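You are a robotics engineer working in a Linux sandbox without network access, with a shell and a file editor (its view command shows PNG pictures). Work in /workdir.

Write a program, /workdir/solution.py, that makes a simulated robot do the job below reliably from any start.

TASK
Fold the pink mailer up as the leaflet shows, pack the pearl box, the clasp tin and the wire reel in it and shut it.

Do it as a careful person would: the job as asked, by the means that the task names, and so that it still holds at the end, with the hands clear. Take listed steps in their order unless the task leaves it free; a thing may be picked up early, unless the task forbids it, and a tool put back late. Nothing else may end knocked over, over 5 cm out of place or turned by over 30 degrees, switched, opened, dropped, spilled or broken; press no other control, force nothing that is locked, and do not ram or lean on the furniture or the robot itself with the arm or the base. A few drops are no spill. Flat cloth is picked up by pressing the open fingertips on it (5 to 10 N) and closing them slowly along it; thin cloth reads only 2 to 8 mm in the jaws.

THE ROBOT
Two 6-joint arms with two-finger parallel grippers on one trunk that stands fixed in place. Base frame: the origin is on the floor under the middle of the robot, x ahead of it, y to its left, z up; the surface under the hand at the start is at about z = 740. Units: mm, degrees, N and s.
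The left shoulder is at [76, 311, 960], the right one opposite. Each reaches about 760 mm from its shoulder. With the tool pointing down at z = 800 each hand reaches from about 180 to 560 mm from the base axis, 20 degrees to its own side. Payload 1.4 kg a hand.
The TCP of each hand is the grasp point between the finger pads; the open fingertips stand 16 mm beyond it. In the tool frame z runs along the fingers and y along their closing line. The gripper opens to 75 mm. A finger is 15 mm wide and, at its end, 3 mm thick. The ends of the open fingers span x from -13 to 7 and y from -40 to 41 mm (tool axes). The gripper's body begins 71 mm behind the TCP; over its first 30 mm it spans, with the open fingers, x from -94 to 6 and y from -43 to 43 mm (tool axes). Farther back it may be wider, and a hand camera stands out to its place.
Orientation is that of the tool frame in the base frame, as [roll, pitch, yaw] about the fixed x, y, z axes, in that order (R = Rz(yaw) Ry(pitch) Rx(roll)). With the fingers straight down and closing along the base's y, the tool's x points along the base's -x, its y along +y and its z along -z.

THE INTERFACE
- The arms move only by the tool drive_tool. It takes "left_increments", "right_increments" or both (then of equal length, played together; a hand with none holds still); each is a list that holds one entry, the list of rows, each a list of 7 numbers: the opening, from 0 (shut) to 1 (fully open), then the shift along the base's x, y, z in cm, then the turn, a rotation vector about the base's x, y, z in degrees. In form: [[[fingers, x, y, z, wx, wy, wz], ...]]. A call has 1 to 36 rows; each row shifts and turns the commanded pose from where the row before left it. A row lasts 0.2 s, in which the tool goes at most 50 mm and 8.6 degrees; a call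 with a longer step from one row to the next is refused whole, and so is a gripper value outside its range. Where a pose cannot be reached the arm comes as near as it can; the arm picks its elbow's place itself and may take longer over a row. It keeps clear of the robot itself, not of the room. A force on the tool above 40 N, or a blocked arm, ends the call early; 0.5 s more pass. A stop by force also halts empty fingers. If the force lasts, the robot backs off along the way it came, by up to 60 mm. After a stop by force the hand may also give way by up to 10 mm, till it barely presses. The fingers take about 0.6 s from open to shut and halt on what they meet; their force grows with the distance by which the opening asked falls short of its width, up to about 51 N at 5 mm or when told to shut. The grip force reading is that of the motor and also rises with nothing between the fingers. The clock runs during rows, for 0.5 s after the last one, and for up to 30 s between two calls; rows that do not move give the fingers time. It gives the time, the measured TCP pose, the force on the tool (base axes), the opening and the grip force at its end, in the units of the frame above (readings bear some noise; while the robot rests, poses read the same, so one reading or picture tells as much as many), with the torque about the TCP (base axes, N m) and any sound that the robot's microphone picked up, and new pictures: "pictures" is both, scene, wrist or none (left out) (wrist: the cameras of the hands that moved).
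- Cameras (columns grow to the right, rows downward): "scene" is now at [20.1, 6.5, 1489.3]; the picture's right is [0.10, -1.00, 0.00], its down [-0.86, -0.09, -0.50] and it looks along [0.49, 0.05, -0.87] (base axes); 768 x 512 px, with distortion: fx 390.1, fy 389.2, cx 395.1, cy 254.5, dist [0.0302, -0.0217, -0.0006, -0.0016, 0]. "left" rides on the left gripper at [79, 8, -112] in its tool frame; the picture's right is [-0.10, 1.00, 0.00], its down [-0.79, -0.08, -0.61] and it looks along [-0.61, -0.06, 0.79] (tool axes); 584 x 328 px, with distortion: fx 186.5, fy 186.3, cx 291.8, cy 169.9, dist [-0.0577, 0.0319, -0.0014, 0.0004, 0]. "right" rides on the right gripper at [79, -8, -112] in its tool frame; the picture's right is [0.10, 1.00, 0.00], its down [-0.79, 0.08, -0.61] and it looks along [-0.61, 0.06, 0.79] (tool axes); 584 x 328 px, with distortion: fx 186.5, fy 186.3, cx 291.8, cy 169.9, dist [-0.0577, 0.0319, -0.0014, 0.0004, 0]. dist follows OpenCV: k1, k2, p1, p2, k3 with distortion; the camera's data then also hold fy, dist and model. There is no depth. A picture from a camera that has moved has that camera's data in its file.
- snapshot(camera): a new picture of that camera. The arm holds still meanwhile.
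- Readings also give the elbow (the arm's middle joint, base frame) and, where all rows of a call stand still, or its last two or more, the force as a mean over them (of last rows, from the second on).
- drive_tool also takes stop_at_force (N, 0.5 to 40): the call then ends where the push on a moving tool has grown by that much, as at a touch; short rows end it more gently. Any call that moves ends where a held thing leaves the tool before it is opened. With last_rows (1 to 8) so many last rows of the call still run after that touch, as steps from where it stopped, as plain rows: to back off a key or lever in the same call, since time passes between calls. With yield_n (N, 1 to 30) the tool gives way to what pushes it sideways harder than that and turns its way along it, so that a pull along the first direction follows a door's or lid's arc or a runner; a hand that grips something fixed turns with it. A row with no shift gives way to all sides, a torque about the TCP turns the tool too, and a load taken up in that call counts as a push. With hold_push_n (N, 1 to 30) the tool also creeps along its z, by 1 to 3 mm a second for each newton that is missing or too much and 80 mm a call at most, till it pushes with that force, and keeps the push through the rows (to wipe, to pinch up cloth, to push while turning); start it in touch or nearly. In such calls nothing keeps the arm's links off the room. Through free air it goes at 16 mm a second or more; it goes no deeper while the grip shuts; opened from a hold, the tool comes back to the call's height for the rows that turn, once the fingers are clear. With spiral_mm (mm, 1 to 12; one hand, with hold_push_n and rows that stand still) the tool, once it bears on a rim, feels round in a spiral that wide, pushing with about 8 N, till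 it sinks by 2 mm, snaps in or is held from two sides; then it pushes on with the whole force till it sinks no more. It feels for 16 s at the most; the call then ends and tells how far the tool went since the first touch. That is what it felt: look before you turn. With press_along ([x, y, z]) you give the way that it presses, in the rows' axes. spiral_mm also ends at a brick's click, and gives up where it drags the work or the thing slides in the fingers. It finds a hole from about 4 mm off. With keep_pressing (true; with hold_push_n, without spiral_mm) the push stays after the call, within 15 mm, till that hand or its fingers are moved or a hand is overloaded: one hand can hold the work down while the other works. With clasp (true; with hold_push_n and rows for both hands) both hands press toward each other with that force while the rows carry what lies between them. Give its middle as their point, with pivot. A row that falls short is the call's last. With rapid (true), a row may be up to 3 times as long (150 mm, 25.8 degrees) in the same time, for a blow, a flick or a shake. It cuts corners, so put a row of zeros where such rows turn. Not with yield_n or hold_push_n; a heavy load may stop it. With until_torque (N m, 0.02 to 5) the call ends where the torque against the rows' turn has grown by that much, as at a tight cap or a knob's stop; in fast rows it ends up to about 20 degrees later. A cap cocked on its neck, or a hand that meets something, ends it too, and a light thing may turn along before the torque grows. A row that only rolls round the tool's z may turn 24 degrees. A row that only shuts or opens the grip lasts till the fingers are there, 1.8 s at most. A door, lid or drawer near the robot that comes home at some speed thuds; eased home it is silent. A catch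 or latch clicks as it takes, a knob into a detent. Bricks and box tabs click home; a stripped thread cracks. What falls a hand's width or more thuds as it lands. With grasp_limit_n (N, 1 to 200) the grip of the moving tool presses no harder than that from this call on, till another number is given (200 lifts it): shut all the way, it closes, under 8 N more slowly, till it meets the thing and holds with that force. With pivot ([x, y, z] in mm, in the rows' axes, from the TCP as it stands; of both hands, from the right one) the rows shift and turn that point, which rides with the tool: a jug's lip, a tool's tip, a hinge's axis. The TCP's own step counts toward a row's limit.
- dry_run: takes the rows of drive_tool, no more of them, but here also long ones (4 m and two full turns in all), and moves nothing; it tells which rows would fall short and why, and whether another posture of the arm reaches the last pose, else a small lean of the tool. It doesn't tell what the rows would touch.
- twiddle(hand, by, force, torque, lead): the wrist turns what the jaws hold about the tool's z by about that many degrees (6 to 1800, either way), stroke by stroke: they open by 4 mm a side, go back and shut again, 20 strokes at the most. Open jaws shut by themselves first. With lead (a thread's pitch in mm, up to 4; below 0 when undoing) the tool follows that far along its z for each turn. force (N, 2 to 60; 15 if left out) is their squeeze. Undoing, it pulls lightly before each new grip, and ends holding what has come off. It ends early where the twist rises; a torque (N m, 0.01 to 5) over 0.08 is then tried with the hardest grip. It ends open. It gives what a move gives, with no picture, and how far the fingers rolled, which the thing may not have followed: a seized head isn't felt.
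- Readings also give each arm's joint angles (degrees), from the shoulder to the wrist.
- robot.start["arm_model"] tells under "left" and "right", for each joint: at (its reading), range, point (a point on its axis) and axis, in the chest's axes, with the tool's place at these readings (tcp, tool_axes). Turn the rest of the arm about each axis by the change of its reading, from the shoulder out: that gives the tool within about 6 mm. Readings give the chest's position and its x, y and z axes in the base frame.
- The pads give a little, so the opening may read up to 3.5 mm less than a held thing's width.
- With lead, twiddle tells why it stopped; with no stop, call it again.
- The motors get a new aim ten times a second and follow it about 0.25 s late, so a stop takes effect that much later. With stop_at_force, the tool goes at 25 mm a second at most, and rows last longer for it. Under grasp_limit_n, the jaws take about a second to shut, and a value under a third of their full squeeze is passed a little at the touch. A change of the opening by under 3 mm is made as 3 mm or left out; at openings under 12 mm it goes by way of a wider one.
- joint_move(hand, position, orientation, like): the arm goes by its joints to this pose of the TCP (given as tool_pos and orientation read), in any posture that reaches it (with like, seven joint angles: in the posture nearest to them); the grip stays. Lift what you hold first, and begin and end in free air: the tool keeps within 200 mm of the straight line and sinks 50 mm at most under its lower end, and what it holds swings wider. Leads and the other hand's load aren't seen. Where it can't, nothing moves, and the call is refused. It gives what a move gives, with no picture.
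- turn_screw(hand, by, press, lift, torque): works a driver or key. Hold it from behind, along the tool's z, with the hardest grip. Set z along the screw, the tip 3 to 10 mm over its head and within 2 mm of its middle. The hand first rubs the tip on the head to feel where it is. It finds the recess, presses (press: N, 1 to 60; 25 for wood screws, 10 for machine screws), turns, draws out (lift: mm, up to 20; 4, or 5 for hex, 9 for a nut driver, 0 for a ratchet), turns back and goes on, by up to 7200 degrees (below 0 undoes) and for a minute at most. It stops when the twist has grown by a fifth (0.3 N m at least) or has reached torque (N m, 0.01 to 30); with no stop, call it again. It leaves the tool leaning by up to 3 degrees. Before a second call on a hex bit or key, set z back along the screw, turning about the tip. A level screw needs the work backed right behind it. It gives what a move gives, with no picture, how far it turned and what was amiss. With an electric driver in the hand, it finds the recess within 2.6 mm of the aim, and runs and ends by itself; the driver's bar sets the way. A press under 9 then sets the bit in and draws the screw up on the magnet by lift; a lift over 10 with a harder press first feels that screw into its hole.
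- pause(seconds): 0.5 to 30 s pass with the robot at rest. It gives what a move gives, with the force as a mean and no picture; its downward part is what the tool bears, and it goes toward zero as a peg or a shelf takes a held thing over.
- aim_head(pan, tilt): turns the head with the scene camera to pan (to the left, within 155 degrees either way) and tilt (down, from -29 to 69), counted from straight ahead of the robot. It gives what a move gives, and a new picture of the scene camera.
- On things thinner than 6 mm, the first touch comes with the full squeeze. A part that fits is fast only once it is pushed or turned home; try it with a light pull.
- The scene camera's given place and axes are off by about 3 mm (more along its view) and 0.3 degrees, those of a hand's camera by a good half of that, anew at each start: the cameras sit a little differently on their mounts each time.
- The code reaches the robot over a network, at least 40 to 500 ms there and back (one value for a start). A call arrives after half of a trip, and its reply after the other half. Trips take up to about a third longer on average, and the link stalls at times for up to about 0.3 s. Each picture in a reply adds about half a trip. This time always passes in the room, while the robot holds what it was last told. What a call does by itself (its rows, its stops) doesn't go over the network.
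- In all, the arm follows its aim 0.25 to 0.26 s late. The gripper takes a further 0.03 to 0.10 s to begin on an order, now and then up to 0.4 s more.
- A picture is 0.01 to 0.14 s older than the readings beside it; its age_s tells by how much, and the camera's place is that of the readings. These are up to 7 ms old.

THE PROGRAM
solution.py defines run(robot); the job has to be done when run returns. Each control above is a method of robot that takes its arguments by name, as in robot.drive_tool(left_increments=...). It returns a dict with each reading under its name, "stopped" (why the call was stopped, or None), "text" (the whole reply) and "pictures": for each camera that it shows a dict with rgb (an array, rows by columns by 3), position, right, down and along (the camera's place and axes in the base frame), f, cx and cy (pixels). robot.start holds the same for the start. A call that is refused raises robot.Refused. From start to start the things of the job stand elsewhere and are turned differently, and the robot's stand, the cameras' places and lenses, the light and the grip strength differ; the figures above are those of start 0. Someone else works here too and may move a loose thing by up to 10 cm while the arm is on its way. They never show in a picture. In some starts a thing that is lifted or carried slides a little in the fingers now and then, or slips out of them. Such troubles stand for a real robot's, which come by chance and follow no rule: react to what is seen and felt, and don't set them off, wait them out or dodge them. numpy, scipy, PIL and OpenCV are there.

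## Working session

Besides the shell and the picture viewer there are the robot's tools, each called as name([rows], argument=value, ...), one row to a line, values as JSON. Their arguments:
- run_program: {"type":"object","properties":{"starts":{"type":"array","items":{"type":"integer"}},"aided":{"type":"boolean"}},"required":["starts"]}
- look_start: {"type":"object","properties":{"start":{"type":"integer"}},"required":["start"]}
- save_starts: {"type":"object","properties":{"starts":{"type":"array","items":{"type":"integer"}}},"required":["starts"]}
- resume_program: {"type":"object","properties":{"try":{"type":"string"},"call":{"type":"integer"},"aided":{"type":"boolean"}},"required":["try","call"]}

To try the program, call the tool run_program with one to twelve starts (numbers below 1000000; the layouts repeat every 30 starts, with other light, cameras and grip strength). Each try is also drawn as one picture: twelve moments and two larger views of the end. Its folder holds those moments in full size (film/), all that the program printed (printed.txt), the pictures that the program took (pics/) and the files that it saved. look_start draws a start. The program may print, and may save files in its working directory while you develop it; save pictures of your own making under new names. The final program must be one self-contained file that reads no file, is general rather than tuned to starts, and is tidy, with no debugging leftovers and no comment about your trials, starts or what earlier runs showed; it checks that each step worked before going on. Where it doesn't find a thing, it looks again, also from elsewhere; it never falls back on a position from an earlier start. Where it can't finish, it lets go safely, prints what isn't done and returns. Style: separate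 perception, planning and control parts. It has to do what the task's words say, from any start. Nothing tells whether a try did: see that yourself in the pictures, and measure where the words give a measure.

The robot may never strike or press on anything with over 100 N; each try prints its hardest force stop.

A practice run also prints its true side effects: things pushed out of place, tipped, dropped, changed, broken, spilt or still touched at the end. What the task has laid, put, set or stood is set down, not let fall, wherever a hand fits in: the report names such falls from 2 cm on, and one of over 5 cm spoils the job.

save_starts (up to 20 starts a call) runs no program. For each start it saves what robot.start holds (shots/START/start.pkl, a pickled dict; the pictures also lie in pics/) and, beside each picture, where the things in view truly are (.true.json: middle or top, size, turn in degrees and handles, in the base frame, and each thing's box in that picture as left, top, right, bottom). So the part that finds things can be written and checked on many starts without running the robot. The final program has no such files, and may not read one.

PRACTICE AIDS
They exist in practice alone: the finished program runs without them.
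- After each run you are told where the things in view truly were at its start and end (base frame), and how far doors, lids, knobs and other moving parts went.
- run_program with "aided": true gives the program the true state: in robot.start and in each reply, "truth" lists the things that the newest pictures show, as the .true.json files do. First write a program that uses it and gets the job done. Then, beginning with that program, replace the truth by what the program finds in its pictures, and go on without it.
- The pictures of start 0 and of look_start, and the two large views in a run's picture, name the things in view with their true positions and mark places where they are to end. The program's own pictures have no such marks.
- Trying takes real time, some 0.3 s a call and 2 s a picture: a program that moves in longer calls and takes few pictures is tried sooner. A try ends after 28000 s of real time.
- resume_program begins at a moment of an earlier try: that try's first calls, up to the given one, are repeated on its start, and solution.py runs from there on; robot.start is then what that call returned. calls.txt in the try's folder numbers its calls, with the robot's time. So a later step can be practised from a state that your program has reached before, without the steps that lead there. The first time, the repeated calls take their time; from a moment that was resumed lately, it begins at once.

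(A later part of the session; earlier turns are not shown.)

```bash
cd /workdir; cat dev/steps.py
```

```text
STARTS= {8: [394.0, -21.0], 27: [449.0, -20.0], 15: [456.0, -76.0]}
def slant(h,azimuth,elevation,roll=0):
    s=SIGN[h]; z=vec(-s*sin(azimuth)*cos(elevation),cos(azimuth)*cos(elevation),-sin(elevation))
    side=vec(-s*cos(azimuth),-sin(azimuth),0); below=vec(s*sin(azimuth)*sin(elevation),-cos(azimuth)*sin(elevation),-cos(elevation))
    return tool_axes(z,below*cos(roll)+side*sin(roll))
def pressing(R,press,most=0.2):
    z=R[:,2]; hor=vec(z[0],z[1],0)/max(-z[2],0.1); n=np.linalg.norm(hor)
    return press*(hor*min(1,most/max(n,1e-6))-EZ)
def G(p,R,gap=0,force=(0,0,0),contact=(0,0,0)): return Goal(Pose(vec(*p),R),gap,vec(*force),vec(*contact))
def hold(x,h,at,R,press=16,gap=0,up=90):
    P=Pose(vec(*at,3),R)
    x.travel(**{h:Goal(P.shifted(-R[:,2]*up+EZ*30),gap)}); x.move(**{h:[Goal(P.shifted(-R[:,2]*up*0.3+EZ*6),gap),Goal(P.shifted(EZ*6),gap)]}); x.m.settle(h,tolerance=2)
    x.move(**{h:[Goal(P.shifted(-EZ),gap),Goal(P,gap,pressing(R,press,0.1))]},speed=80,keep_trim=True); x.show('hold',h)
def unhold(x,h,up=90):
    P=x.tip(h); g=x.goal(h).gap; x.move(**{h:[Goal(P,g),Goal(P.shifted(EZ*8),g),Goal(P.shifted(-P.R[:,2]*up+EZ*30),g)]},speed=100)
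def behind(name,ang,point,R,rest=0,lift=4.5,gap=0,lean=0):
    pan=PANELS[name]; P=Mailer(None).folded(ang).placements()[name]; a=ang[name]
    width=np.ptp(pan.outline@pan.axis); r=(vec(*point,0)-pan.crease)@pan.outward
    f=0.026*width*max(0,a-max(rest,0.52*a))/r
    return Goal(Pose(P.apply(vec(*point,-lift)),R),gap,P.R[:,2]*f+P.R@pan.outward*f*np.tan(np.radians(lean)))
def pinch2(x,h,edge,out,length,R0,angles,press=17,grip=8,off=0,tilt=3,inward=3,wait=3,trace=False):
    gap=min(75,length+off+8); mid=edge-out*(length+off-gap/2); axis=np.cross(out,EZ)
    P=Pose(mid,R0).turned(axis*-tilt,mid)
    s=np.sign(P.R[:,1]@-out); B=vec(0,s*gap/2,0); side=pressing(R0,press,0.15)
    x.travel(**{h:Goal(P.shifted(EZ*60),gap)})
    x.move(**{h:Goal(P.shifted(EZ*7),gap)}); x.m.settle(h)
    x.move(**{h:[Goal(P,gap,contact=B),Goal(P,gap,side,B*0.6)]},speed=60,keep_trim=True)
    piv=Pose(x.tip(h).p,P.R).apply(B); piv[2]=2
    def at(a,f,g,share=1):
        Q=Pose(piv,turn(axis*a)@P.R); b=vec(0,s*g/2,0); return Goal(Pose(Q.apply(-b),Q.R),0,(side-out*inward)*f/press,b*share)
    x.move(**{h:at(0,press,length+off,0.6)},keep_trim=True,rest=5,grasp_limit_n=grip); g=x.m[h].gap+2
    if trace:
        x.see(h); x.show('shut',h)
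        for a in angles:
            x.move(**{h:at(a,press,g)},keep_trim=True,speed=70,pictures='wrist'); x.show(f'{a:.0f} grip {x.spy.log[-1]["r"][h+"_gripper_force"]}',h)
            if x.m[h].gap<g-15: break
        x.spy.pause(seconds=wait)
    else: x.move(**{h:[at(a,press,g) for a in angles]},keep_trim=True,speed=70,rest=wait*5)
    print('pinch',g-2,x.m[h].gap,x.m[h].force)
    gap=min(75,x.m[h].gap+12); a=angles[-1]*0.7; Q=at(a,4,g).pose
    x.move(**{h:[at(a,4,g),Goal(Q.shifted(EZ*2),gap),Goal(Q.shifted(EZ*5),gap),Goal(Q.shifted(-Q.R[:,2]*30+EZ*10),gap),Goal(Pose(mid+EZ*75,R0),gap)]},keep_trim=True,speed=80)
def bp(r,f,X,az,el,F=0):
    return G((X,56.5+r*cos(f),1.5+r*sin(f)),slant(RIGHT,az,el,90),0,(0,-F*sin(f),F*cos(f)))
def drag(x,h,at,target,press=9,gap=75,roll=None,speed=70,el=80):
    """target: (cx,cy,yaw) world"""
    T=Pose(vec(target[0],target[1],740),turn(EZ*target[2])); M=x.M
    d=wrap(target[2]-np.degrees(np.arctan2(M.R[1,0],M.R[0,0])))
    a=M.apply(vec(*at,3)); b=T.apply(vec(*at,3))
    def g(s,f=press,dz=0):
        R=turn(EZ*d*(s-0.5))@tool_axes(-EZ,-EX); R=turn(EZ*(roll or 0))@R
        return Goal(Pose(a+(b-a)*s+EZ*dz,R),gap,-EZ*f)
    x.m.travel({h:g(0,0,70)}); x.m.move({h:[g(0,0,6)]}); x.m.settle(h,tolerance=2)
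    x.m.move({h:[g(0,0,-1),g(0)]},speed=60,keep_trim=True)
    p0=x.m[h].tip
    x.m.move({h:[g(s) for s in np.linspace(0,1,6)[1:]]},speed=speed,keep_trim=True)
    p1=x.m[h].tip
    print('drag',d,'hand moved',p1.p-p0.p,turn_vector(p1.R@p0.R.T),'want',b-a,'F',x.m[h].force)
    x.m.move({h:[Goal(p1,gap),Goal(p1.shifted(EZ*10),gap),Goal(p1.shifted(EZ*70),gap)]},speed=80)
GRIPS=[vec(s*a,b,3) for s in (-1,1) for a,b in ((120,-88),(120,88),(130,0),(110,185))]
def yaw_of(M): return np.degrees(np.arctan2(M.R[1,0],M.R[0,0]))
def station(x,y,yaw): return Pose(vec(x,y,740),turn(EZ*yaw))
def between(M,T,s,c=vec(0,50,0)):
    R=turn(EZ*s*wrap(yaw_of(T)-yaw_of(M)))@M.R
    return Pose(M.apply(c)*(1-s)+s*T.apply(c)-R@c,R)
def upright(h,p,el):
    d=unit((p-vec(60,-300*SIGN[h],0))*vec(1,1,0)); return tool_axes(d*cos(el)-EZ*sin(el),-d)
def ease(model,P):
    q=model.joints(P); pts=model.chain(q)[0]
    return min(model.margin(P),q[2]-40,(P.apply(vec(76,0,-127))[0]-180)/3,(pts[4][0]-180)/3)
def plan_shove(models,M,T,edge,skip=()):
    for share in (1,0.8,0.65,0.5,0.4,0.3,0.2):
        path=[between(M,T,s*share) for s in np.linspace(0,1,6)]; opts={h:{} for h in SIDES}
        for h in SIDES:
            for i,g in enumerate(GRIPS):
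                if i in skip: continue
                pts=np.array([P.apply(g) for P in path])
                if pts[:,0].min()<max(edge+45,285): continue
                for el in (88,80,72,64):
                    R=upright(h,pts.mean(0),el)
                    if min(ease(models[h],Pose(p,R)) for p in pts)>12: opts[h][i]=(pts,R,el); break
        best=None
        for i,(a,Ra,ea) in opts[LEFT].items():
            for j,(b,Rb,eb) in opts[RIGHT].items():
                if (a[:,1]-b[:,1]).min()<170: continue
                sc=min(ea,eb)+0.1*min(np.linalg.norm(a[0]-b[0]),300)
                if best is None or sc>best[0]: best=(sc,share,{LEFT:(a,Ra),RIGHT:(b,Rb)},(i,j,ea,eb))
        if best: return best
def shove(x,T,edge=190,press=5,mu=0.7,skip=()):
    b=plan_shove({h:x.m[h].model for h in SIDES},x.M,T,edge,skip); P=b[2]
    def G2(h,k,dz=0,f=0,drag=0):
        pts,R=P[h]; d=pts[min(k+1,5)]-pts[max(k-1,0)]
        return Goal(Pose(pts[k]+EZ*dz,R),0,f*(drag*d/max(np.linalg.norm(d),3)-EZ))
    x.m.travel({h:G2(h,0,70) for h in SIDES}); x.m.move({h:[G2(h,0,6)] for h in SIDES}); x.m.settle(*SIDES,tolerance=2)
    x.m.move({h:[G2(h,0,-1),G2(h,0,0,press),G2(h,0,0,press,mu)]+[G2(h,k,0,press,mu) for k in range(1,6)] for h in SIDES},speed=70,keep_trim=True)
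    print('shove',b[1],b[3],'want',between(x.M,T,b[1]).p[:2],round(yaw_of(between(x.M,T,b[1]))),*[f'{h[0]} e{x.m[h].tip.p-x.m[h].goal.pose.p} F{x.m[h].force}' for h in SIDES])
    E={h:Pose(x.m[h].tip.p,P[h][1]) for h in SIDES}
    x.m.move({h:[Goal(E[h],0,-EZ*press),Goal(E[h].shifted(EZ*5)),Goal(E[h].shifted(EZ*70))] for h in SIDES},speed=80)
def back_goal(a,rest=56,r=69,X=70,lean=8):
    T=(40,62,90,102,120,135,150)
    az=np.interp(a,T,(86,90,96,98,104,106,106)); el=np.interp(a,T,(21,21,23,26,32,38,42))
    n=vec(0,-sin(a),cos(a)); u=vec(0,cos(a),sin(a))
    M=4.94*max(0,a-max(rest,0.55*(a-12)))+25*cos(a)*(a>rest)+18*max(0,a-140)
    return G(vec(X,56.5,1.5)+u*r-n*4.5,slant(RIGHT,az,el,90),0,(n-u*np.tan(np.radians(lean)))*M/r)
def hold_path(x,h,way,R,press=16,gap=0):
    P=Pose(vec(*way[-1],3),R)
    x.travel(**{h:Goal(Pose(vec(*way[0]),R),gap)}); x.move(**{h:[Goal(Pose(vec(*p),R),gap) for p in way[1:-1]]+[Goal(P.shifted(EZ*6),gap)]}); x.m.settle(h,tolerance=2)
    x.move(**{h:[Goal(P.shifted(-EZ),gap),Goal(P,gap,pressing(R,press,0.1))]},speed=80,keep_trim=True); x.show('hold',h)
def unhold_path(x,h,way):
    P=x.tip(h); g=x.goal(h).gap; x.move(**{h:[Goal(P,g),Goal(P.shifted(EZ*8),g)]+[Goal(Pose(vec(*p),P.R),g) for p in way[-2::-1]]},speed=100)
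LIFT=[(133,10,108,70,27,0.5),(133,20,108,72,20,0.8),(133,20,106,74,11,0.8),(125,20,72,76,11,0.9),(100,28,70,80,13,1.4),(76,38,70,84,16,2.3),(56,52,70,87,19,3.4),(54,70,70,92,22,4),(54,88,70,96,25,4.3)]
def back_wall1(x,trace=True):
    h=RIGHT; way=[(10,-25,80),(10,-10)]
    hold_path(x,LEFT,way,slant(LEFT,25,58,-70),press=15)
    g=bp(133,3.3,160,70,30)
    x.travel(right=Goal(g.pose.shifted(EZ*60))); x.move(right=g); x.m.settle(h)
    x.move(right=bp(133,3.3,108,70,30,0.3),speed=40,keep_trim=True)
    if trace:
        x.see(); x.show('under',h)
        for w in LIFT: x.move(right=bp(*w),speed=60); x.see(); x.show(str(w),h)
        x.spy.pause(seconds=3)
    else: x.move(right=[bp(*w) for w in LIFT],speed=60,rest=15)
    g=bp(54,32,72,86,21)
    x.move(right=[bp(54,70,70,92,22,1.5),bp(54,50,70,88,20,0),g,Goal(g.pose.shifted(EX*100+EZ*15))],speed=80); x.see(); x.show('off',h)
    unhold_path(x,LEFT,way)
def back_wall2(x,rest,top=150,trace=True):
    h=RIGHT; way=[(0,-14,80),(0,-14)]
    hold_path(x,LEFT,way,slant(LEFT,0,35,-90),press=15)
    g=back_goal(rest-15,r=54)
    x.travel(right=Goal(g.pose.shifted(EX*100+EZ*15))); x.move(right=g); x.m.settle(h,tolerance=2)
    for seq in ((rest,62,75,90),(102,112,122),(135,143,top)):
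        x.move(right=[back_goal(a,rest,r=54) for a in seq],speed=60)
        if trace: x.see(); x.show(f'{seq[-1]}',h)
    x.m.settle(h); x.spy.pause(seconds=8); x.see(); x.show('held',h,LEFT)
    g=back_goal(75,88,r=54)
    x.move(right=[back_goal(a,88,r=54) for a in (135,120,105,90)]+[g,Goal(g.pose.shifted(EX*100+EZ*15))],speed=80); x.see(); x.show('off',h)
    unhold_path(x,LEFT,way)
def ear_goal(h,end,b,R,rest=0,r=40,z=22,wall=88,extra=0):
    n=f'{h} {end} ear'; F=Mailer(None).folded({end+' wall':wall,n:b}).placements()[n]
    p=F.apply(vec(SIGN[h]*(95+r),END_SIGN[end]*(56.5+z),-5-extra))
    M=1.56*max(0,b-max(rest,0.6*(b-6)))
    return Goal(Pose(p,R),0,F.R[:,2]*M/r)
def holder(h,X,Y,az,el,roll,press=15,gap=0,z=3):
    R=slant(h,az,el,roll); return Goal(Pose(vec(-SIGN[h]*X,Y,z),R),gap,pressing(R,press,0.1))
def press_on(x,h,g,way):
    way=[vec(-SIGN[h]*a,b,c) for a,b,c in way]
    x.travel(**{h:Goal(g.pose.shifted(way[0]),g.gap)}); x.move(**{h:[Goal(g.pose.shifted(w),g.gap) for w in way[1:]+[EZ*6]]}); x.m.settle(h,tolerance=2)
    x.move(**{h:[Goal(g.pose.shifted(-EZ),g.gap),g]},speed=80,keep_trim=True); x.show('hold',h); x.held=(h,g,way)
def let_go(x):
    h,g,way=x.held; P=Pose(x.tip(h).p,g.pose.R)
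    x.move(**{h:[Goal(P,g.gap),Goal(P.shifted(EZ*8),g.gap)]+[Goal(g.pose.shifted(w),g.gap) for w in way[::-1]]},speed=100)
def wall_moment(a,rest): return 4.94*max(0,a-max(rest,0.6*(a-12)))+25*max(0,a-137)
def front_goal(a,rest=15,X0=28,r=50,S=(75,64,-20),E=(50,32,-75)):
    W='front wall'; P=Mailer(None).folded({W:a}).placements()[W]; M=wall_moment(a,rest)
    R=slant(RIGHT,*(vec(*S)+(vec(*E)-S)*np.clip((a-45)/105,0,1)))
    if a<65:
        p=P.apply(vec(X0,-119.5,-1.5))+R[:,2]*14-EY*5.5; p[2]=max(p[2],7); F=EY*M/(63*sin(a)); c=(0,0,-14)
    else:
        p=P.apply(vec(X0,-56.5-r,-5)); F=P.R[:,2]*M/r; c=(0,0,0)
    return G(p,R,0,F-EX*0.25*F[1],c)
def front_wall(x,top=152,trace=True):
    h=RIGHT; press_on(x,LEFT,holder(LEFT,-78,25,77,51,-25),[(-40,-25,110),(-5,-5,50)]); fg=lambda a,**k: front_goal(a,X0=-28,**k)
    g=fg(15); s=Goal(g.pose.shifted(-EY*16))
    x.travel(right=Goal(s.pose.shifted(EZ*70))); x.move(right=s); x.m.settle(h,tolerance=2)
    for seq in ((20,30,45),(60,75,90),(105,120,135),(143,top)):
        push(x,[fg(a) for a in seq],speed=60)
        if trace: x.see(); x.show(f'{seq[-1]}',h)
    x.m.settle(h); x.spy.pause(seconds=6); x.see(); x.show('held',h,LEFT)
    g=fg(80,rest=90)
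    push(x,[fg(a,rest=88) for a in (135,120,105,90)]+[Goal(g.pose.shifted(-EY*15)),Goal(g.pose.shifted(vec(40,-25,60)))],speed=80); x.see(); x.show('off',h)
    park(x,RIGHT); let_go(x)
def push(x,goals,share=0.8,**kw):
    h,g,_=x.held
    def brace(p):
        side=p.force*vec(1,1,0); down=max(0,-p.force[2]); n=np.linalg.norm(side)
        return replace(g,force=g.force*max(0.65,1-down/30)-share*side*max(0,n-0.35*down)/max(n,1e-6))
    x.move(**{OTHER[h]:goals,h:[brace(p) for p in goals]},**kw)
def ear_step(h,end,b,rest=0,wall=86,extra=0,E=None):
    a,c=np.array(E or EAR[end]); T=(0,45,90,120,152)
    g=ear_goal(h,end,b,slant(h,*(a+(c-a)*np.clip(b/152,0,1))),rest,r=43,z=np.interp(b,T,(10,15,24,17,10)),wall=wall,extra=extra)
    if not rest: g.force=g.force+EZ*np.interp(b,T,(0,0.4,0,-1.2,-1.8))
    return g
EAR={'back':((88,36,60),(12,42,10)),'front':((35,42,-15),(88,46,5))}
def ears(x,h,top=152,trace=True,ends=('back','front')):
    press_on(x,OTHER[h],holder(OTHER[h],-58,-9,14,62,12),[(-10,-30,110),(0,-5,50)]); s=SIGN[h]
    for end in ends:
        w=x.spy.ang[end+' wall']; e=END_SIGN[end]
        g=ear_step(h,end,-32,wall=w); out=Goal(g.pose.shifted(vec(s*50,0,60)))
        x.travel(**{h:out}); x.move(**{h:[Goal(g.pose.shifted(vec(s*25,0,8))),g]}); x.m.settle(h,tolerance=2)
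        for seq in ((0,20,45),(70,90),(110,130),(140,top)):
            push(x,[ear_step(h,end,b,wall=w) for b in seq],speed=60)
            if trace: x.see(); x.show(f'{end} {seq[-1]}',h)
        x.m.settle(h,ignore=EZ); x.spy.pause(seconds=4); x.see(); x.show('held',h)
        g=ear_step(h,end,70,90,wall=w)
        push(x,[ear_step(h,end,b,90,wall=w) for b in (130,110,90)]+[g,Goal(g.pose.shifted(vec(s*70,-20,50)))],speed=80); x.see(); x.show('off',h)
    park(x,h); let_go(x)
def hem_angles(h,a,t): return {h+' outer wall':a,h+' wall top':max(0,(t-18*max(0,1-t/70))/2),h+' inner wall':t-max(0,(t-18*max(0,1-t/70))/2)}
def hem_goal(h,a,t,rho,gap,el,lean,F,Y0=-8,az=90):
    s=SIGN[h]; P=Mailer(None).folded(hem_angles(h,a,t)).placements()[h+' inner wall']
    R=turn(EX*lean)@slant(h,az,el,90); up=R[:,1]*np.sign(R[:,1]@vec(-s*sin(el),0,cos(el)))
    p=P.apply(vec(s*(168.1+rho),Y0,-1.5-3*max(0,1-(a+t-el-40)/50)*0))
    return G(p-up*gap/2,R,gap,(s*F[0],0,F[1]))
def nudge_goal(h,end,a,O=None):
    P=Mailer(None).folded({end+' wall':a}).placements()[end+' wall']
    R=slant(h,*(O or {'back':(84,36,0),'front':(35,48,-10)}[end])); X,r={'back':(112,125),'front':(70,45)}[end]
    return Goal(Pose(P.apply(vec(SIGN[h]*X,END_SIGN[end]*(56.5+r),-5)),R),0,P.R[:,2]*(40/r if a>85 else 0))
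def nudge(x,h):
    s=SIGN[h]
    for end in ('back','front'):
        g=nudge_goal(h,end,52); out=Goal(g.pose.shifted(vec(s*70,-15,25) if end=='back' else vec(s*20,-10,60)))
        x.travel(**{h:out}); x.move(**{h:g}); x.m.settle(h,tolerance=2)
        push(x,[nudge_goal(h,end,a) for a in (70,94)],speed=50); x.m.settle(h); x.see(); x.show('nudge',h)
        g=nudge_goal(h,end,80); push(x,[g,Goal(g.pose.shifted(vec(s*90,0,20) if end=='back' else vec(s*20,-10,60)))]+([Goal(g.pose.shifted(vec(s*120,-90,20)))] if end=='back' else []))
HEM=[(8,24,45,0,30,0,(0,0.4)),(30,37,45,0,28,0,(-0.5,0.2)),(50,44,45,0,24,4,(-0.8,0)),(55,48,45,30,22,6,(-0.8,0)),(60,54,45,60,20,8,(-1,-0.3)),(70,75,45,60,32,18,(-1.2,-1)),
     (78,100,47,56,60,30,(-1.2,-1.5)),(85,125,50,50,81,30,(-1.5,-2)),(89,150,50,36,89,30,(-2,-2.5))]
def wing_point(h,b,r=40,along=62,lift=5,bw=87,lid=0):
    P=Mailer(None).folded({'back wall':bw,'lid':lid,h+' lid wing':b}).placements()[h+' lid wing']
    return P.apply(vec(SIGN[h]*(87+r),119.5+along,lift)),P.R[:,2]
def flatten(x,h):
    R=slant(h,35,40,0); g=lambda b: G(wing_point(h,b)[0],R)
    x.travel(**{h:Goal(g(45).pose.shifted(-R[:,2]*50))}); x.move(**{h:[g(45),g(15),g(-18)]},speed=60); x.m.settle(h,tolerance=2); x.see(); x.show('flat',h)
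    x.move(**{h:[g(20),Goal(g(20).pose.shifted(-R[:,2]*70))]})
def side(x,h,trace=True,fix=True):
    press_on(x,OTHER[h],holder(OTHER[h],-58,-9,14,62,12),[(-10,-30,110),(0,-5,50)]); s=SIGN[h]; R=slant(h,78,30,90)
    if fix: nudge(x,h)
    else: flatten(x,h)
    x.travel(**{h:G((s*255,-8,70),R)}); x.move(**{h:G((s*245,-8,8),R)}); x.m.settle(h)
    x.move(**{h:G((s*217,-8,8),R)},speed=40,keep_trim=True)
    push(x,[hem_goal(h,*w,az=np.interp(w[4],(30,70),(78,90))) for w in HEM]+[hem_goal(h,90,166,48,22,90,30,(-1,-2))],speed=50); x.see(); x.show('166',h)
    g=hem_goal(h,90,180,45,10,90,30,(0,0)); push(x,[replace(g,gap=20)],speed=50)
    x.m.set_gap({h:0},limit=200); x.see(); x.show('pinch',h)
    x.m.set_gap({h:30}); x.move(**{h:Goal(g.pose.shifted(-g.pose.R[:,2]*70),30)})
    R=slant(h,40,70,0)
    x.move(**{h:[G((s*94,-5,85),R),G((s*94,-5,71),R)]}); x.m.settle(h,tolerance=2)
    x.move(**{h:[G((s*94,-5,66),R),Goal(Pose(vec(s*94,-5,66),R),0,pressing(R,14,0.1))]},speed=50,keep_trim=True)
    x.move(**{h:[G((s*94,-5,68),R),G((s*94,-5,110),R)]}); x.see(); x.show('off',h)
    park(x,h); let_go(x)
TRAY={'back wall':88,'front wall':88,**{f'{h} {n}':v for h in SIDES for n,v in (('back ear',90),('front ear',90),('outer wall',90),('wall top',81),('inner wall',98))}}
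def lid_angles(lid,wing=88,tuck=0): return {**TRAY,'lid':lid,'tuck':tuck,'left lid wing':wing,'right lid wing':wing}
def wing_goal(h,b,lid,phi=58,d=22,a=66,gap=0,back=0,down=0):
    s=SIGN[h]; P=Mailer(None).folded(lid_angles(lid,b)).placements()[h+' lid wing']
    T=P@Pose(vec(s*(87+d),119.5+a,0),tool_axes(-vec(s*cos(phi),sin(phi),0),vec(s*sin(phi),-cos(phi),0)))
    return Goal(T.shifted(-T.R[:,2]*back),gap,-EZ*down)
def seat(x,h):
    s=SIGN[h]; g=x.goal(h); x.move(**{h:Goal(g.pose.shifted(-g.pose.R[:,2]*70),30)})
    R=slant(h,40,70,0)
    x.move(**{h:[G((s*94,-5,85),R),G((s*94,-5,71),R)]}); x.m.settle(h,tolerance=2)
    x.move(**{h:[G((s*94,-5,66),R),Goal(Pose(vec(s*94,-5,66),R),0,pressing(R,14,0.1))]},speed=50,keep_trim=True)
    x.move(**{h:[G((s*94,-5,68),R),G((s*94,-5,110),R)]}); x.see(); x.show('off',h)
def curl_goal(lid,t,phi=70,X0=62,r=38,gap=0,back=0,load=0):
    P=Mailer(None).folded(lid_angles(lid,0,t)).placements(); L=P['lid']
    T=P['tuck']@Pose(vec(X0,229+r,0),tool_axes(-vec(sin(phi),cos(phi),0),vec(-cos(phi),sin(phi),0)))
    M=4.3*(t-0.6*max(0,t-12))-4.5*(lid+0.6*max(0,-lid-12))
    return Goal(T.shifted(-T.R[:,2]*back),gap,-load*L.R[:,2]*M/109.5,T.inverse().apply(L.apply(vec(10,229,0))))
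def front_grip(h,X=38,z=40,el=55,gap=0,back=0,press=0):
    R=slant(h,90,el,0); return Goal(Pose(vec(SIGN[h]*X,-57,z)-R[:,2]*back,R),gap,-EZ*press)
def leave_front(x,h):
    x.move(**{h:[front_grip(h),front_grip(h,gap=36)]},rest=2); x.move(**{h:front_grip(h,gap=36,back=70)}); x.held=None
def heading_axes(hd,el):
    d=vec(cos(hd),sin(hd),0); return tool_axes(d*cos(el)-EZ*sin(el),-d)
def item_pose(p,R,floor=0): return Pose(vec(p[0],p[1],floor+8)+R[:,2]*5,R)
def gate(h): return G((SIGN[h]*200,-50,190),slant(h,75,45,0))
SPOT={'pearl box':(0,5,0,57,0),'clasp tin':(-51,2,90,74,11),'wire reel':(53,2,90,74,11)}
def take_front(x,h,press=9,to=None):
    x.travel(**{h:front_grip(h,gap=36,back=70)}); x.move(**{h:front_grip(h,gap=36)}); x.m.settle(h)
    x.m.set_gap({h:0},limit=200)
    if to is not None: x.M=to; x.move(**{h:front_grip(h)},speed=60); x.m.settle(h)
    g=front_grip(h,press=press); x.move(**{h:g},keep_trim=True); x.held=(h,g,[]); x.see(); x.show('front',h)
def grasps(model,h,c,yaw=None,el=None):
    hd=np.degrees(np.arctan2(*(c-model.foot[:2])[::-1])); out=[]
    turns=[(hd+d,abs(d)*0.05) for d in (0,-30,30,-60,60,-90,90)] if yaw is None else [(yaw+k+d,abs(d)*0.9) for k in (0,180) for d in (0,-12,12,-24,24)]
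    for a,cost in turns:
        for e in ([el] if el else (90,82,74,66,57,50,45)):
            for lean in ([0] if el else (0,-6,6,-12,12)):
                R=turn(vec(cos(a),sin(a),0)*lean)@heading_axes(a,e); P=item_pose(c,R,740+abs(lean)*0.45); E=min(ease(model,P)+8,ease(model,P.shifted(EZ*60))+8)
                if E>0: out.append((cost+abs(lean)*2+abs(e-70)*0.1+2*max(0,15-E),a-hd,e,lean,E,P))
    return sorted(out,key=lambda o:o[0])
def land(x,h,g,speed=30):
    a=x.m[h]; a.trim=a.trim+a.model.joints(a.goal.pose)-a.model.joints(a.tip); old=a.model.joints(a.goal.pose)-a.model.joints(a.tip)
    a.goal=replace(a.goal,pose=a.tip); a.trim=a.aim-a.aim_for(a.goal); x.m.move({h:[g]},speed=speed,keep_trim=True)
def pick(x,h,name,el=None):
    it=x.spy.items[name]; c=vec(*it['centre'][:2]); o=grasps(x.m[h].model,h,c,it['yaw'] if name=='pearl box' else None,el)[0]; P=o[-1]; print(name,np.round(o[:-1]))
    x.m.travel({h:Goal(P.shifted(EZ*70),68)}); x.m.move({h:[Goal(P.shifted(EZ*22),68)]}); land(x,h,Goal(P,68)); print('miss',x.m[h].tip.p-P.p); x.m.set_gap({h:0},limit=30)
    x.m.move({h:[Goal(P.shifted(EZ*60))]}); print('up',x.m[h].gap,x.m[h].force)
    if x.m[h].gap<35: raise Failure('missed')
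    return o
def put(x,h,o,to):
    model=x.m[h].model; hd=np.degrees(np.arctan2(*(vec(*to)-model.foot[:2])[::-1])); R=turn(vec(cos(hd),sin(hd),0)*o[3]*0)@heading_axes(hd,o[2]); P=item_pose(to,R,740+abs(o[3])*0.45)
    x.m.travel({h:Goal(P.shifted(EZ*60))}); x.m.move({h:[Goal(P.shifted(EZ*16))]}); land(x,h,Goal(P.shifted(EZ)))
    x.m.set_gap({h:68}); x.m.move({h:[Goal(P.shifted(EZ*70),68)]}); x.m.travel({h:Goal(Pose(vec(270,-SIGN[h]*400,930),tool_axes(-EZ,-EX)),68)}); x.see()
def place(x,h,name):
    X0,Y0,az,el,lean=SPOT[name]; P=item_pose((X0,Y0),turn(EX*lean)@slant(h,az,el,0),3+lean*0.4); w=x.m[h].gap+9
    way=[vec(SIGN[h]*110,-50,130),vec(0,-25,95),vec(0,-6,55)]
    x.travel(**{h:Goal(P.shifted(way[0]))}); x.move(**{h:[Goal(P.shifted(v)) for v in way[1:]]+[Goal(P.shifted(EZ*18))]},speed=90)
    land(x,h,x.W(h,Goal(P.shifted(EZ)))); x.show('placed',h); x.m.set_gap({h:w})
    x.move(**{h:[Goal(P.shifted(v),w) for v in way[::-1]]}); x.see()
    it=x.spy.items[name]; print(name,x.M.inverse().apply(vec(*it['centre'])),it['yaw'],it['tilt'])
def curl(x,top=116,lean=-25,phi=68,end=50):
    h=RIGHT; lid0=x.spy.ang['lid']+x.spy.ang['back wall']-88; cg=lambda L,t,**k: curl_goal(L,t,phi,**k)
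    x.travel(right=gate(h)); x.travel(right=cg(lid0,0,gap=36,back=80)); x.move(right=cg(lid0,0,gap=36)); x.m.settle(h)
    x.m.set_gap({h:0},limit=200)
    push(x,[cg(lean*s,top*s,load=1) for s in np.linspace(0,1,8)[1:]],speed=70)
    x.m.settle(h,tolerance=2); x.spy.pause(seconds=3); x.see(); x.show('held',h)
    push(x,[cg(lean*0.8,top*0.8),cg(-10,72),cg(5,62),cg(14,56),cg(4,end-3),cg(3,end),cg(3,end,gap=30),cg(3,end,gap=30,back=85)],speed=70); x.see(); x.show('off',h)
def wings_in(x,top=92,low=36,phi=45,d=40,a0=74):
    def both(b,lid,**k): return {h:wing_goal(h,b,lid,phi,d,a0,**k) for h in SIDES}
    def path(L): return {h:[p[h] for p in L] for h in SIDES}
    L=x.spy.ang['lid']+x.spy.ang['back wall']-88
    x.travel(**both(0,L,gap=36,back=70)); x.move(**both(0,L,gap=36)); x.m.settle(*SIDES)
    x.m.set_gap({h:0 for h in SIDES},limit=200); x.see(); x.show('grip',*SIDES)
    x.move(**path([both(b,L,down=1) for b in np.linspace(0,top,7)[1:]]),speed=70); x.m.settle(*SIDES,tolerance=1.5); x.see(); x.show('in',*SIDES)
    x.move(**path([both(91,a,down=1.5) for a in np.linspace(L,low,4)[1:]]),speed=50); x.m.settle(*SIDES,tolerance=1.5); x.see(); x.show('low',*SIDES)
    h=RIGHT; g=lambda **k: wing_goal(h,90,low,phi,d,a0,**k)
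    x.move(right=[g(),g(gap=12)],left=wing_goal(LEFT,91,low,phi,d,a0,down=2.5),rest=2,keep_trim=True); x.move(right=[g(gap=12,back=28),Goal(g(gap=12,back=28).pose.shifted(vec(45,0,25)),12)],speed=60)
    x.held=(LEFT,x.goal(LEFT),[replace(wing_goal(LEFT,90,low,phi,d,a0,gap=gp,back=bk)) for gp,bk in ((0,0),(12,0),(12,28))]); x.held=(LEFT,x.goal(LEFT),[])
    x.travel(right=gate(h)); x.see(); x.show('one',LEFT)
def ridge_goal(L,t=56,r=11,X0=15,lift=0,down=0,el=56):
    P=Mailer(None).folded(lid_angles(L,88,t)).placements()['tuck']
    return Goal(Pose(P.apply(vec(X0,229+r,-1.5))+EZ*(3+lift),slant(RIGHT,85,el,0)),0,-EZ*down)
def lower_lid(x,low=36,phi=45,d=40,a0=74,to=57):
    h=RIGHT; a=x.spy.ang; L,t=a['lid']+a['back wall']-88,a['tuck']
    x.travel(right=Goal(ridge_goal(L,t,lift=30).pose.shifted(vec(70,-10,0)))); x.move(right=[ridge_goal(L,t,lift=22),ridge_goal(L,t,lift=7)]); x.m.settle(h)
    x.move(right=ridge_goal(L,t,down=4),speed=30,keep_trim=True); x.see(); x.show('on',h)
    g=lambda **k: wing_goal(LEFT,90,low,phi,d,a0,**k)
    x.move(left=[g(),g(gap=12)],rest=2,keep_trim=True); x.move(left=[g(gap=12,back=28),Goal(g(gap=12,back=28).pose.shifted(vec(-45,0,25)),12)],speed=60); x.held=None; x.travel(left=gate(LEFT)); x.see(); x.show('free',h)
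    for L in (40,49,to):
        x.move(right=ridge_goal(L,down=4),speed=30,keep_trim=True); x.see(); x.show(f'{L}',h)
    x.spy.pause(seconds=3)
    x.move(right=[ridge_goal(to),ridge_goal(to-6,lift=4),ridge_goal(40,lift=25)],speed=25); x.see(); x.show('off',h)
def press_goal(L,a=92,X0=0,lift=0,down=0):
    P=Mailer(None).folded(lid_angles(L)).placements()['lid']
    return Goal(Pose(P.apply(vec(X0,119.5+a,-1.5))+EZ*(3+lift),slant(RIGHT,70,68,0)),0,-EZ*down)
def corner_goal(L,t,r=41,c=56,X0=10,tilt=None,wide=None,down=0,lift=0,h=RIGHT,lean=30):
    P=Mailer(None).folded(lid_angles(L,88,t)).placements()
    front=P['tuck'].apply(vec(X0,229+r,-1.5)); rear=P['lid'].apply(vec(X0,229-c,-1.5)); d=rear-front
    gap=wide or np.linalg.norm(d); th=np.degrees(np.arctan2(d[2],d[1])) if tilt is None else tilt
    y=vec(0,cos(th),sin(th)); R=turn(EX*th)@slant(h,90,90-lean,0)
    return Goal(Pose(front+y*gap/2+EZ*lift-R[:,2]*2,R),gap,-EZ*down)
def corner(x):
    h=RIGHT; a=x.spy.ang; L,t=a['lid']+a['back wall']-88,a['tuck']; cg=corner_goal
    s=lambda lift: cg(L,t,tilt=-10,wide=74,lift=lift)
    x.move(right=[s(35),s(8)]); x.m.settle(h); x.see(); x.show('ready',h)
    for tag,g in (('a',cg(L+3,t+10,tilt=-10,wide=74,down=1)),('44 86',cg(44,86,tilt=-10,wide=74,down=2)),('48 94',cg(48,94,down=2.5)),('50 106',cg(50,106,down=3.5)),('51 120',cg(51,120,down=4)),('59 120',cg(59,120,down=4)),('66 117',cg(66,117,down=4))):
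        x.move(right=g,speed=30,keep_trim=True,grasp_limit_n=200); x.see(); x.show(tag,h)
    g=x.goal(h); x.move(right=[Goal(g.pose,g.gap+14),Goal(g.pose.shifted(EZ*55),g.gap+14)],speed=60); x.see(); x.show('off',h)
def press_lid(x):
    h=RIGHT; a=x.spy.ang; L=a['lid']+a['back wall']-88
    x.move(right=[press_goal(L,lift=35),press_goal(L,lift=8)]); x.m.settle(h,tolerance=2)
    for L1,f in ((max(L,72),2),(82,3),(92,6),(92,12)):
        x.move(right=press_goal(L1,down=f),speed=30,keep_trim=True); x.see(); x.show(f'press {L1:.0f}',h)
    x.spy.pause(seconds=4)
    x.move(right=[press_goal(92),press_goal(90,lift=50)],speed=30); x.see(); x.show('off',h); x.travel(right=gate(h)); x.spy.pause(seconds=10); x.see(); x.show('end')
```

```bash
cd /workdir; cat dev/h.py dev/mk.sh dev/pr.sh dev/mont.py; cat dev/calib.txt | head -30; cat dev/lay.py
```

```text
import pickle, base64
np.set_printoptions(precision=1, suppress=True, linewidth=200)
def short(n):
    n=n[12:]
    return 'tuck' if 'tuck' in n else n
def abbr(n): return ''.join(w[0] for w in n.split()).upper() if ' ' in n else n
def things(r):
    t=r.get('truth',[])
    return t['things'] if isinstance(t,dict) else t
class Spy:
    def __init__(s,robot,n=0): s.robot=robot; s.start=robot.start; s.Refused=robot.Refused; s.n=n; s.log=[]; s.tag=''; s.ang={}; s.items={}; s.fresh=set(); s.M=None; s.m=None; s.x=None; s.take(robot.start)
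    def take(s,r):
        seen={}
        for x in things(r):
            if x['name']=='pink mailer': s.M=Pose(vec(*x['centre'][:2],740),turn(EZ*x['yaw'])); s.raw=(x['centre'],x['yaw'],x['tilt'])
            elif 'now' in x: s.ang[short(x['name'])]=x['now']; seen[short(x['name'])]=x
            elif 'pink' not in x['name']: s.items[x['name']]=x
        if not seen or s.M is None: return
        s.fresh=set(seen); ax=lambda n: s.M.R.T@vec(*seen[n]['axis'])
        def tilt(n,e):
            u=ax(n)*(-1 if 'right' in n else 1)*e; return np.degrees(np.arctan2(u[2],u[1]*e))
        def put(n,v):
            if n not in s.fresh and len(v): s.ang[n]=float(np.mean(v)); s.fresh.add(n)
        for end,e in END_SIGN.items(): put(end+' wall',[tilt(n,e) for n in seen if n.endswith(end+' ear')])
        if 'back wall' in s.fresh: put('lid',[wrap(tilt(n,1)-s.ang['back wall']) for n in seen if 'wing' in n])
    def __getattr__(s,k):
        def f(**kw):
            r=getattr(s.robot,k)(**kw); s.n+=1; s.take(r)
            s.log.append(dict(n=s.n,tag=s.tag,call=k,r=dict(r),errors={h:s.m[h].model.errors.copy() for h in SIDES} if s.m else None,state=s.x.state() if s.x else None))
            odd=[x for x in r['text'].split('\n') if not x.startswith(('left_','right_','chest','head','time_s','left joints','right joints','stops so far'))]
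            if odd and k!='snapshot': print('   !',s.n,' | '.join(odd)[:260])
            if r.get('stopped') and 'held thing' not in r['stopped']: raise Failure('stopped')
            return r
        return f
    def save(s): pickle.dump(s.log,open('log.pkl','wb'))
class X:
    """experiment helper, all in the mailer frame"""
    def __init__(s,robot,start=None,state=None):
        s.spy=Spy(robot); s.m=Motion(s.spy); s.spy.m=s.m; s.M=s.spy.M; s.held=None; s.spy.x=s
        if state:
            d=pickle.loads(base64.b64decode(state)); s.spy.n=d['n']; s.spy.ang=dict(d['ang'],**s.spy.ang); s.M=Pose(*d['M']); s.spy.M=s.spy.M or s.M
            if 'held' in d: h,g,way=d['held']; s.held=(h,Goal(Pose(g[0],g[1]),*g[2:]),way)
            for h in SIDES:
                a=s.m[h]; a.model.errors,a.aim,a.trim,g=d[h]; a.goal=Goal(Pose(g[0],g[1]),*g[2:])
        else:
            for h in SIDES: s.m[h].model.errors=np.array(CALIB[start][h]); s.m[h].forget_aim()
    def ckpt(s,name): print('CKPT',name,s.spy.n)
    def state(s):
        d=dict(n=s.spy.n,ang=s.spy.ang,M=(s.M.p,s.M.R))
        if s.held: h,g,way=s.held; d['held']=(h,(g.pose.p,g.pose.R,g.gap,g.force,g.contact),way)
        for h in SIDES: a=s.m[h]; g=a.goal; d[h]=(a.model.errors,a.aim,a.trim,(g.pose.p,g.pose.R,g.gap,g.force,g.contact))
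        return base64.b64encode(pickle.dumps(d)).decode()
    def W(s,h,g):
        w=g.seen_from(s.M); mg=s.m[h].model.margin(w.pose)
        if mg<2: print('   MARGIN',h,g.pose.p,s.m[h].model.joints(w.pose))
        if mg<-6: raise Failure('margin')
        return w
    def move(s,left=None,right=None,**kw): return s.m.move({h:[s.W(h,g) for g in (p if isinstance(p,list) else [p])] for h,p in ((LEFT,left),(RIGHT,right)) if p is not None},**kw)
    def travel(s,left=None,right=None,**kw): return s.m.travel({h:s.W(h,g) for h,g in ((LEFT,left),(RIGHT,right)) if g is not None},**kw)
    def goal(s,h): return s.m[h].goal.seen_from(s.M.inverse())
    def tip(s,h): return s.M.inverse()@s.m[h].tip
    def sync(s): s.see(); s.M=s.spy.M
    def see(s,*cams):
        for c in cams or ('scene',): s.spy.snapshot(camera=c)
    def show(s,tag,*hs):
        o=f'{s.spy.n} {tag}:'
        for h in hs:
            t=s.tip(h); g=s.goal(h); o+=f' {h[0]} {t.p} e{t.p-g.pose.p} r{turn_vector(t.R@g.pose.R.T)} F{s.M.R.T@s.m[h].force} g{s.m[h].gap}'
        print(o,'\n     ',*[int(v) for v in s.spy.raw[0][:2]],*[int(v) for v in s.spy.raw[1:]],' '.join(f'{abbr(k)}{v:.0f}'+'?'*(k not in s.spy.fresh) for k,v in sorted(s.spy.ang.items()) if abs(v)>1.5))
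def park(x,*hs):
    x.m.travel({h:Goal(Pose(vec(270,-SIGN[h]*400,930),tool_axes(-EZ,-EX)),0) for h in hs})
# usage: mk.sh experiment.py [checkpoint file | run call]
cd /workdir
if [ -n "$3" ]; then python3 -c "
import pickle,glob
L=pickle.load(open(glob.glob('runs/$2_*/log.pkl')[0],'rb')); print([e for e in L if e['n']==$3][0]['state'],end='')" > /tmp/state.txt; F=/tmp/state.txt; else F=$2; fi
{ cat src/a_geom.py src/b_arm.py src/c_mailer.py src/f_control.py dev/h.py; echo "CALIB=$(cat dev/calib.txt)"; if [ -n "$F" ]; then echo "STATE='$(cat $F)'"; else echo STATE=None; fi; cat dev/steps.py dev/$1; } > solution.py
python3 -m py_compile solution.py
# compact print of a run's log
sed -E 's/ (LBE|LFE|LIW|LOW|LWT|RBE|RFE|RIW|ROW|RWT)[0-9-]+\??//g; s/ r\[[^]]*\]//g; s/ +/ /g; s/\[ /[/g' /workdir/runs/$1_*/printed.txt | tr '\n' '|' | sed -E 's/ ?\| ([0-9]+ -?[0-9]+ -?[0-9]+ [0-9]+)/ => \1/g' | tr '|' '\n' | cut -c1-${2:-230}
import sys,glob,cv2,numpy as np
# usage: mont.py run pattern-list cols scale [gamma]
run=glob.glob(f'/workdir/runs/{sys.argv[1]}_*')[0]
fs=[]
for pat in sys.argv[2].split(','): fs+=sorted(glob.glob(f'{run}/pics/{pat}.png'))
cols=int(sys.argv[3]); sc=float(sys.argv[4]); ims=[]
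for f in fs:
    im=cv2.imread(f)
    if 'scene' in f: im=cv2.resize(im[150:355,210:575],(584,328),interpolation=cv2.INTER_CUBIC)
    im=cv2.resize(im,None,fx=sc,fy=sc,interpolation=cv2.INTER_CUBIC if sc>1 else cv2.INTER_AREA)
    im=(255*(im/255.)**0.75).astype(np.uint8)
    cv2.putText(im,f.split('/')[-1][:-4],(3,14),0,0.5,(0,255,0),1); ims.append(im)
while len(ims)%cols: ims.append(ims[0]*0)
cv2.imwrite('/workdir/pics/t.png',np.vstack([np.hstack(ims[i:i+cols]) for i in range(0,len(ims),cols)]))
{8: {'left': [0.38, -0.21, 1.09, -0.14, 0.83, 2.19, 7.23, -0.47, 2.52, 0.89, -0.29, -2.78, 1.42, 0.28, 0.0, 0.0], 'right': [-0.14, 0.16, 0.29, 2.56, -1.42, -1.55, 12.85, 0.02, -2.2, -0.97, -0.63, -0.36, -0.27, -1.94, 0.0, 0.0]}, 27: {'left': [-0.5, -0.41, 1.05, 2.58, -0.32, -1.83, 15.19, -5.53, 1.23, 0.75, 0.09, -2.06, 2.01, -2.71, 0.0, 0.0], 'right': [0.03, 0.43, 0.62, 0.97, -0.04, 0.85, 6.92, -0.37, 0.11, -0.49, -0.64, 0.38, 0.34, -2.34, 0.0, 0.0]}, 15: {'left': [-0.98, 0.39, 0.08, -0.06, -1.88, -1.4, -1.39, -0.87, 2.63, 0.57, -0.12, 0.66, 0.86, -2.91, 0.0, 0.0], 'right': [-0.63, 0.09, 0.82, -1.09, -3.66, 1.8, -0.6, -5.97, -1.57, -0.57, -0.87, -1.95, 1.22, 0.22, 0.0, 0.0]}}exec(open('/workdir/dev/clear.py').read())
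import json,glob,pickle
LAY={}
for s in range(30):
    f=glob.glob(f'/workdir/shots/{s}/pics/*scene*.true.json')[0]; t=json.load(open(f)); t=t['things'] if isinstance(t,dict) else t
    LAY[s]={x['name']:x for x in t}
```

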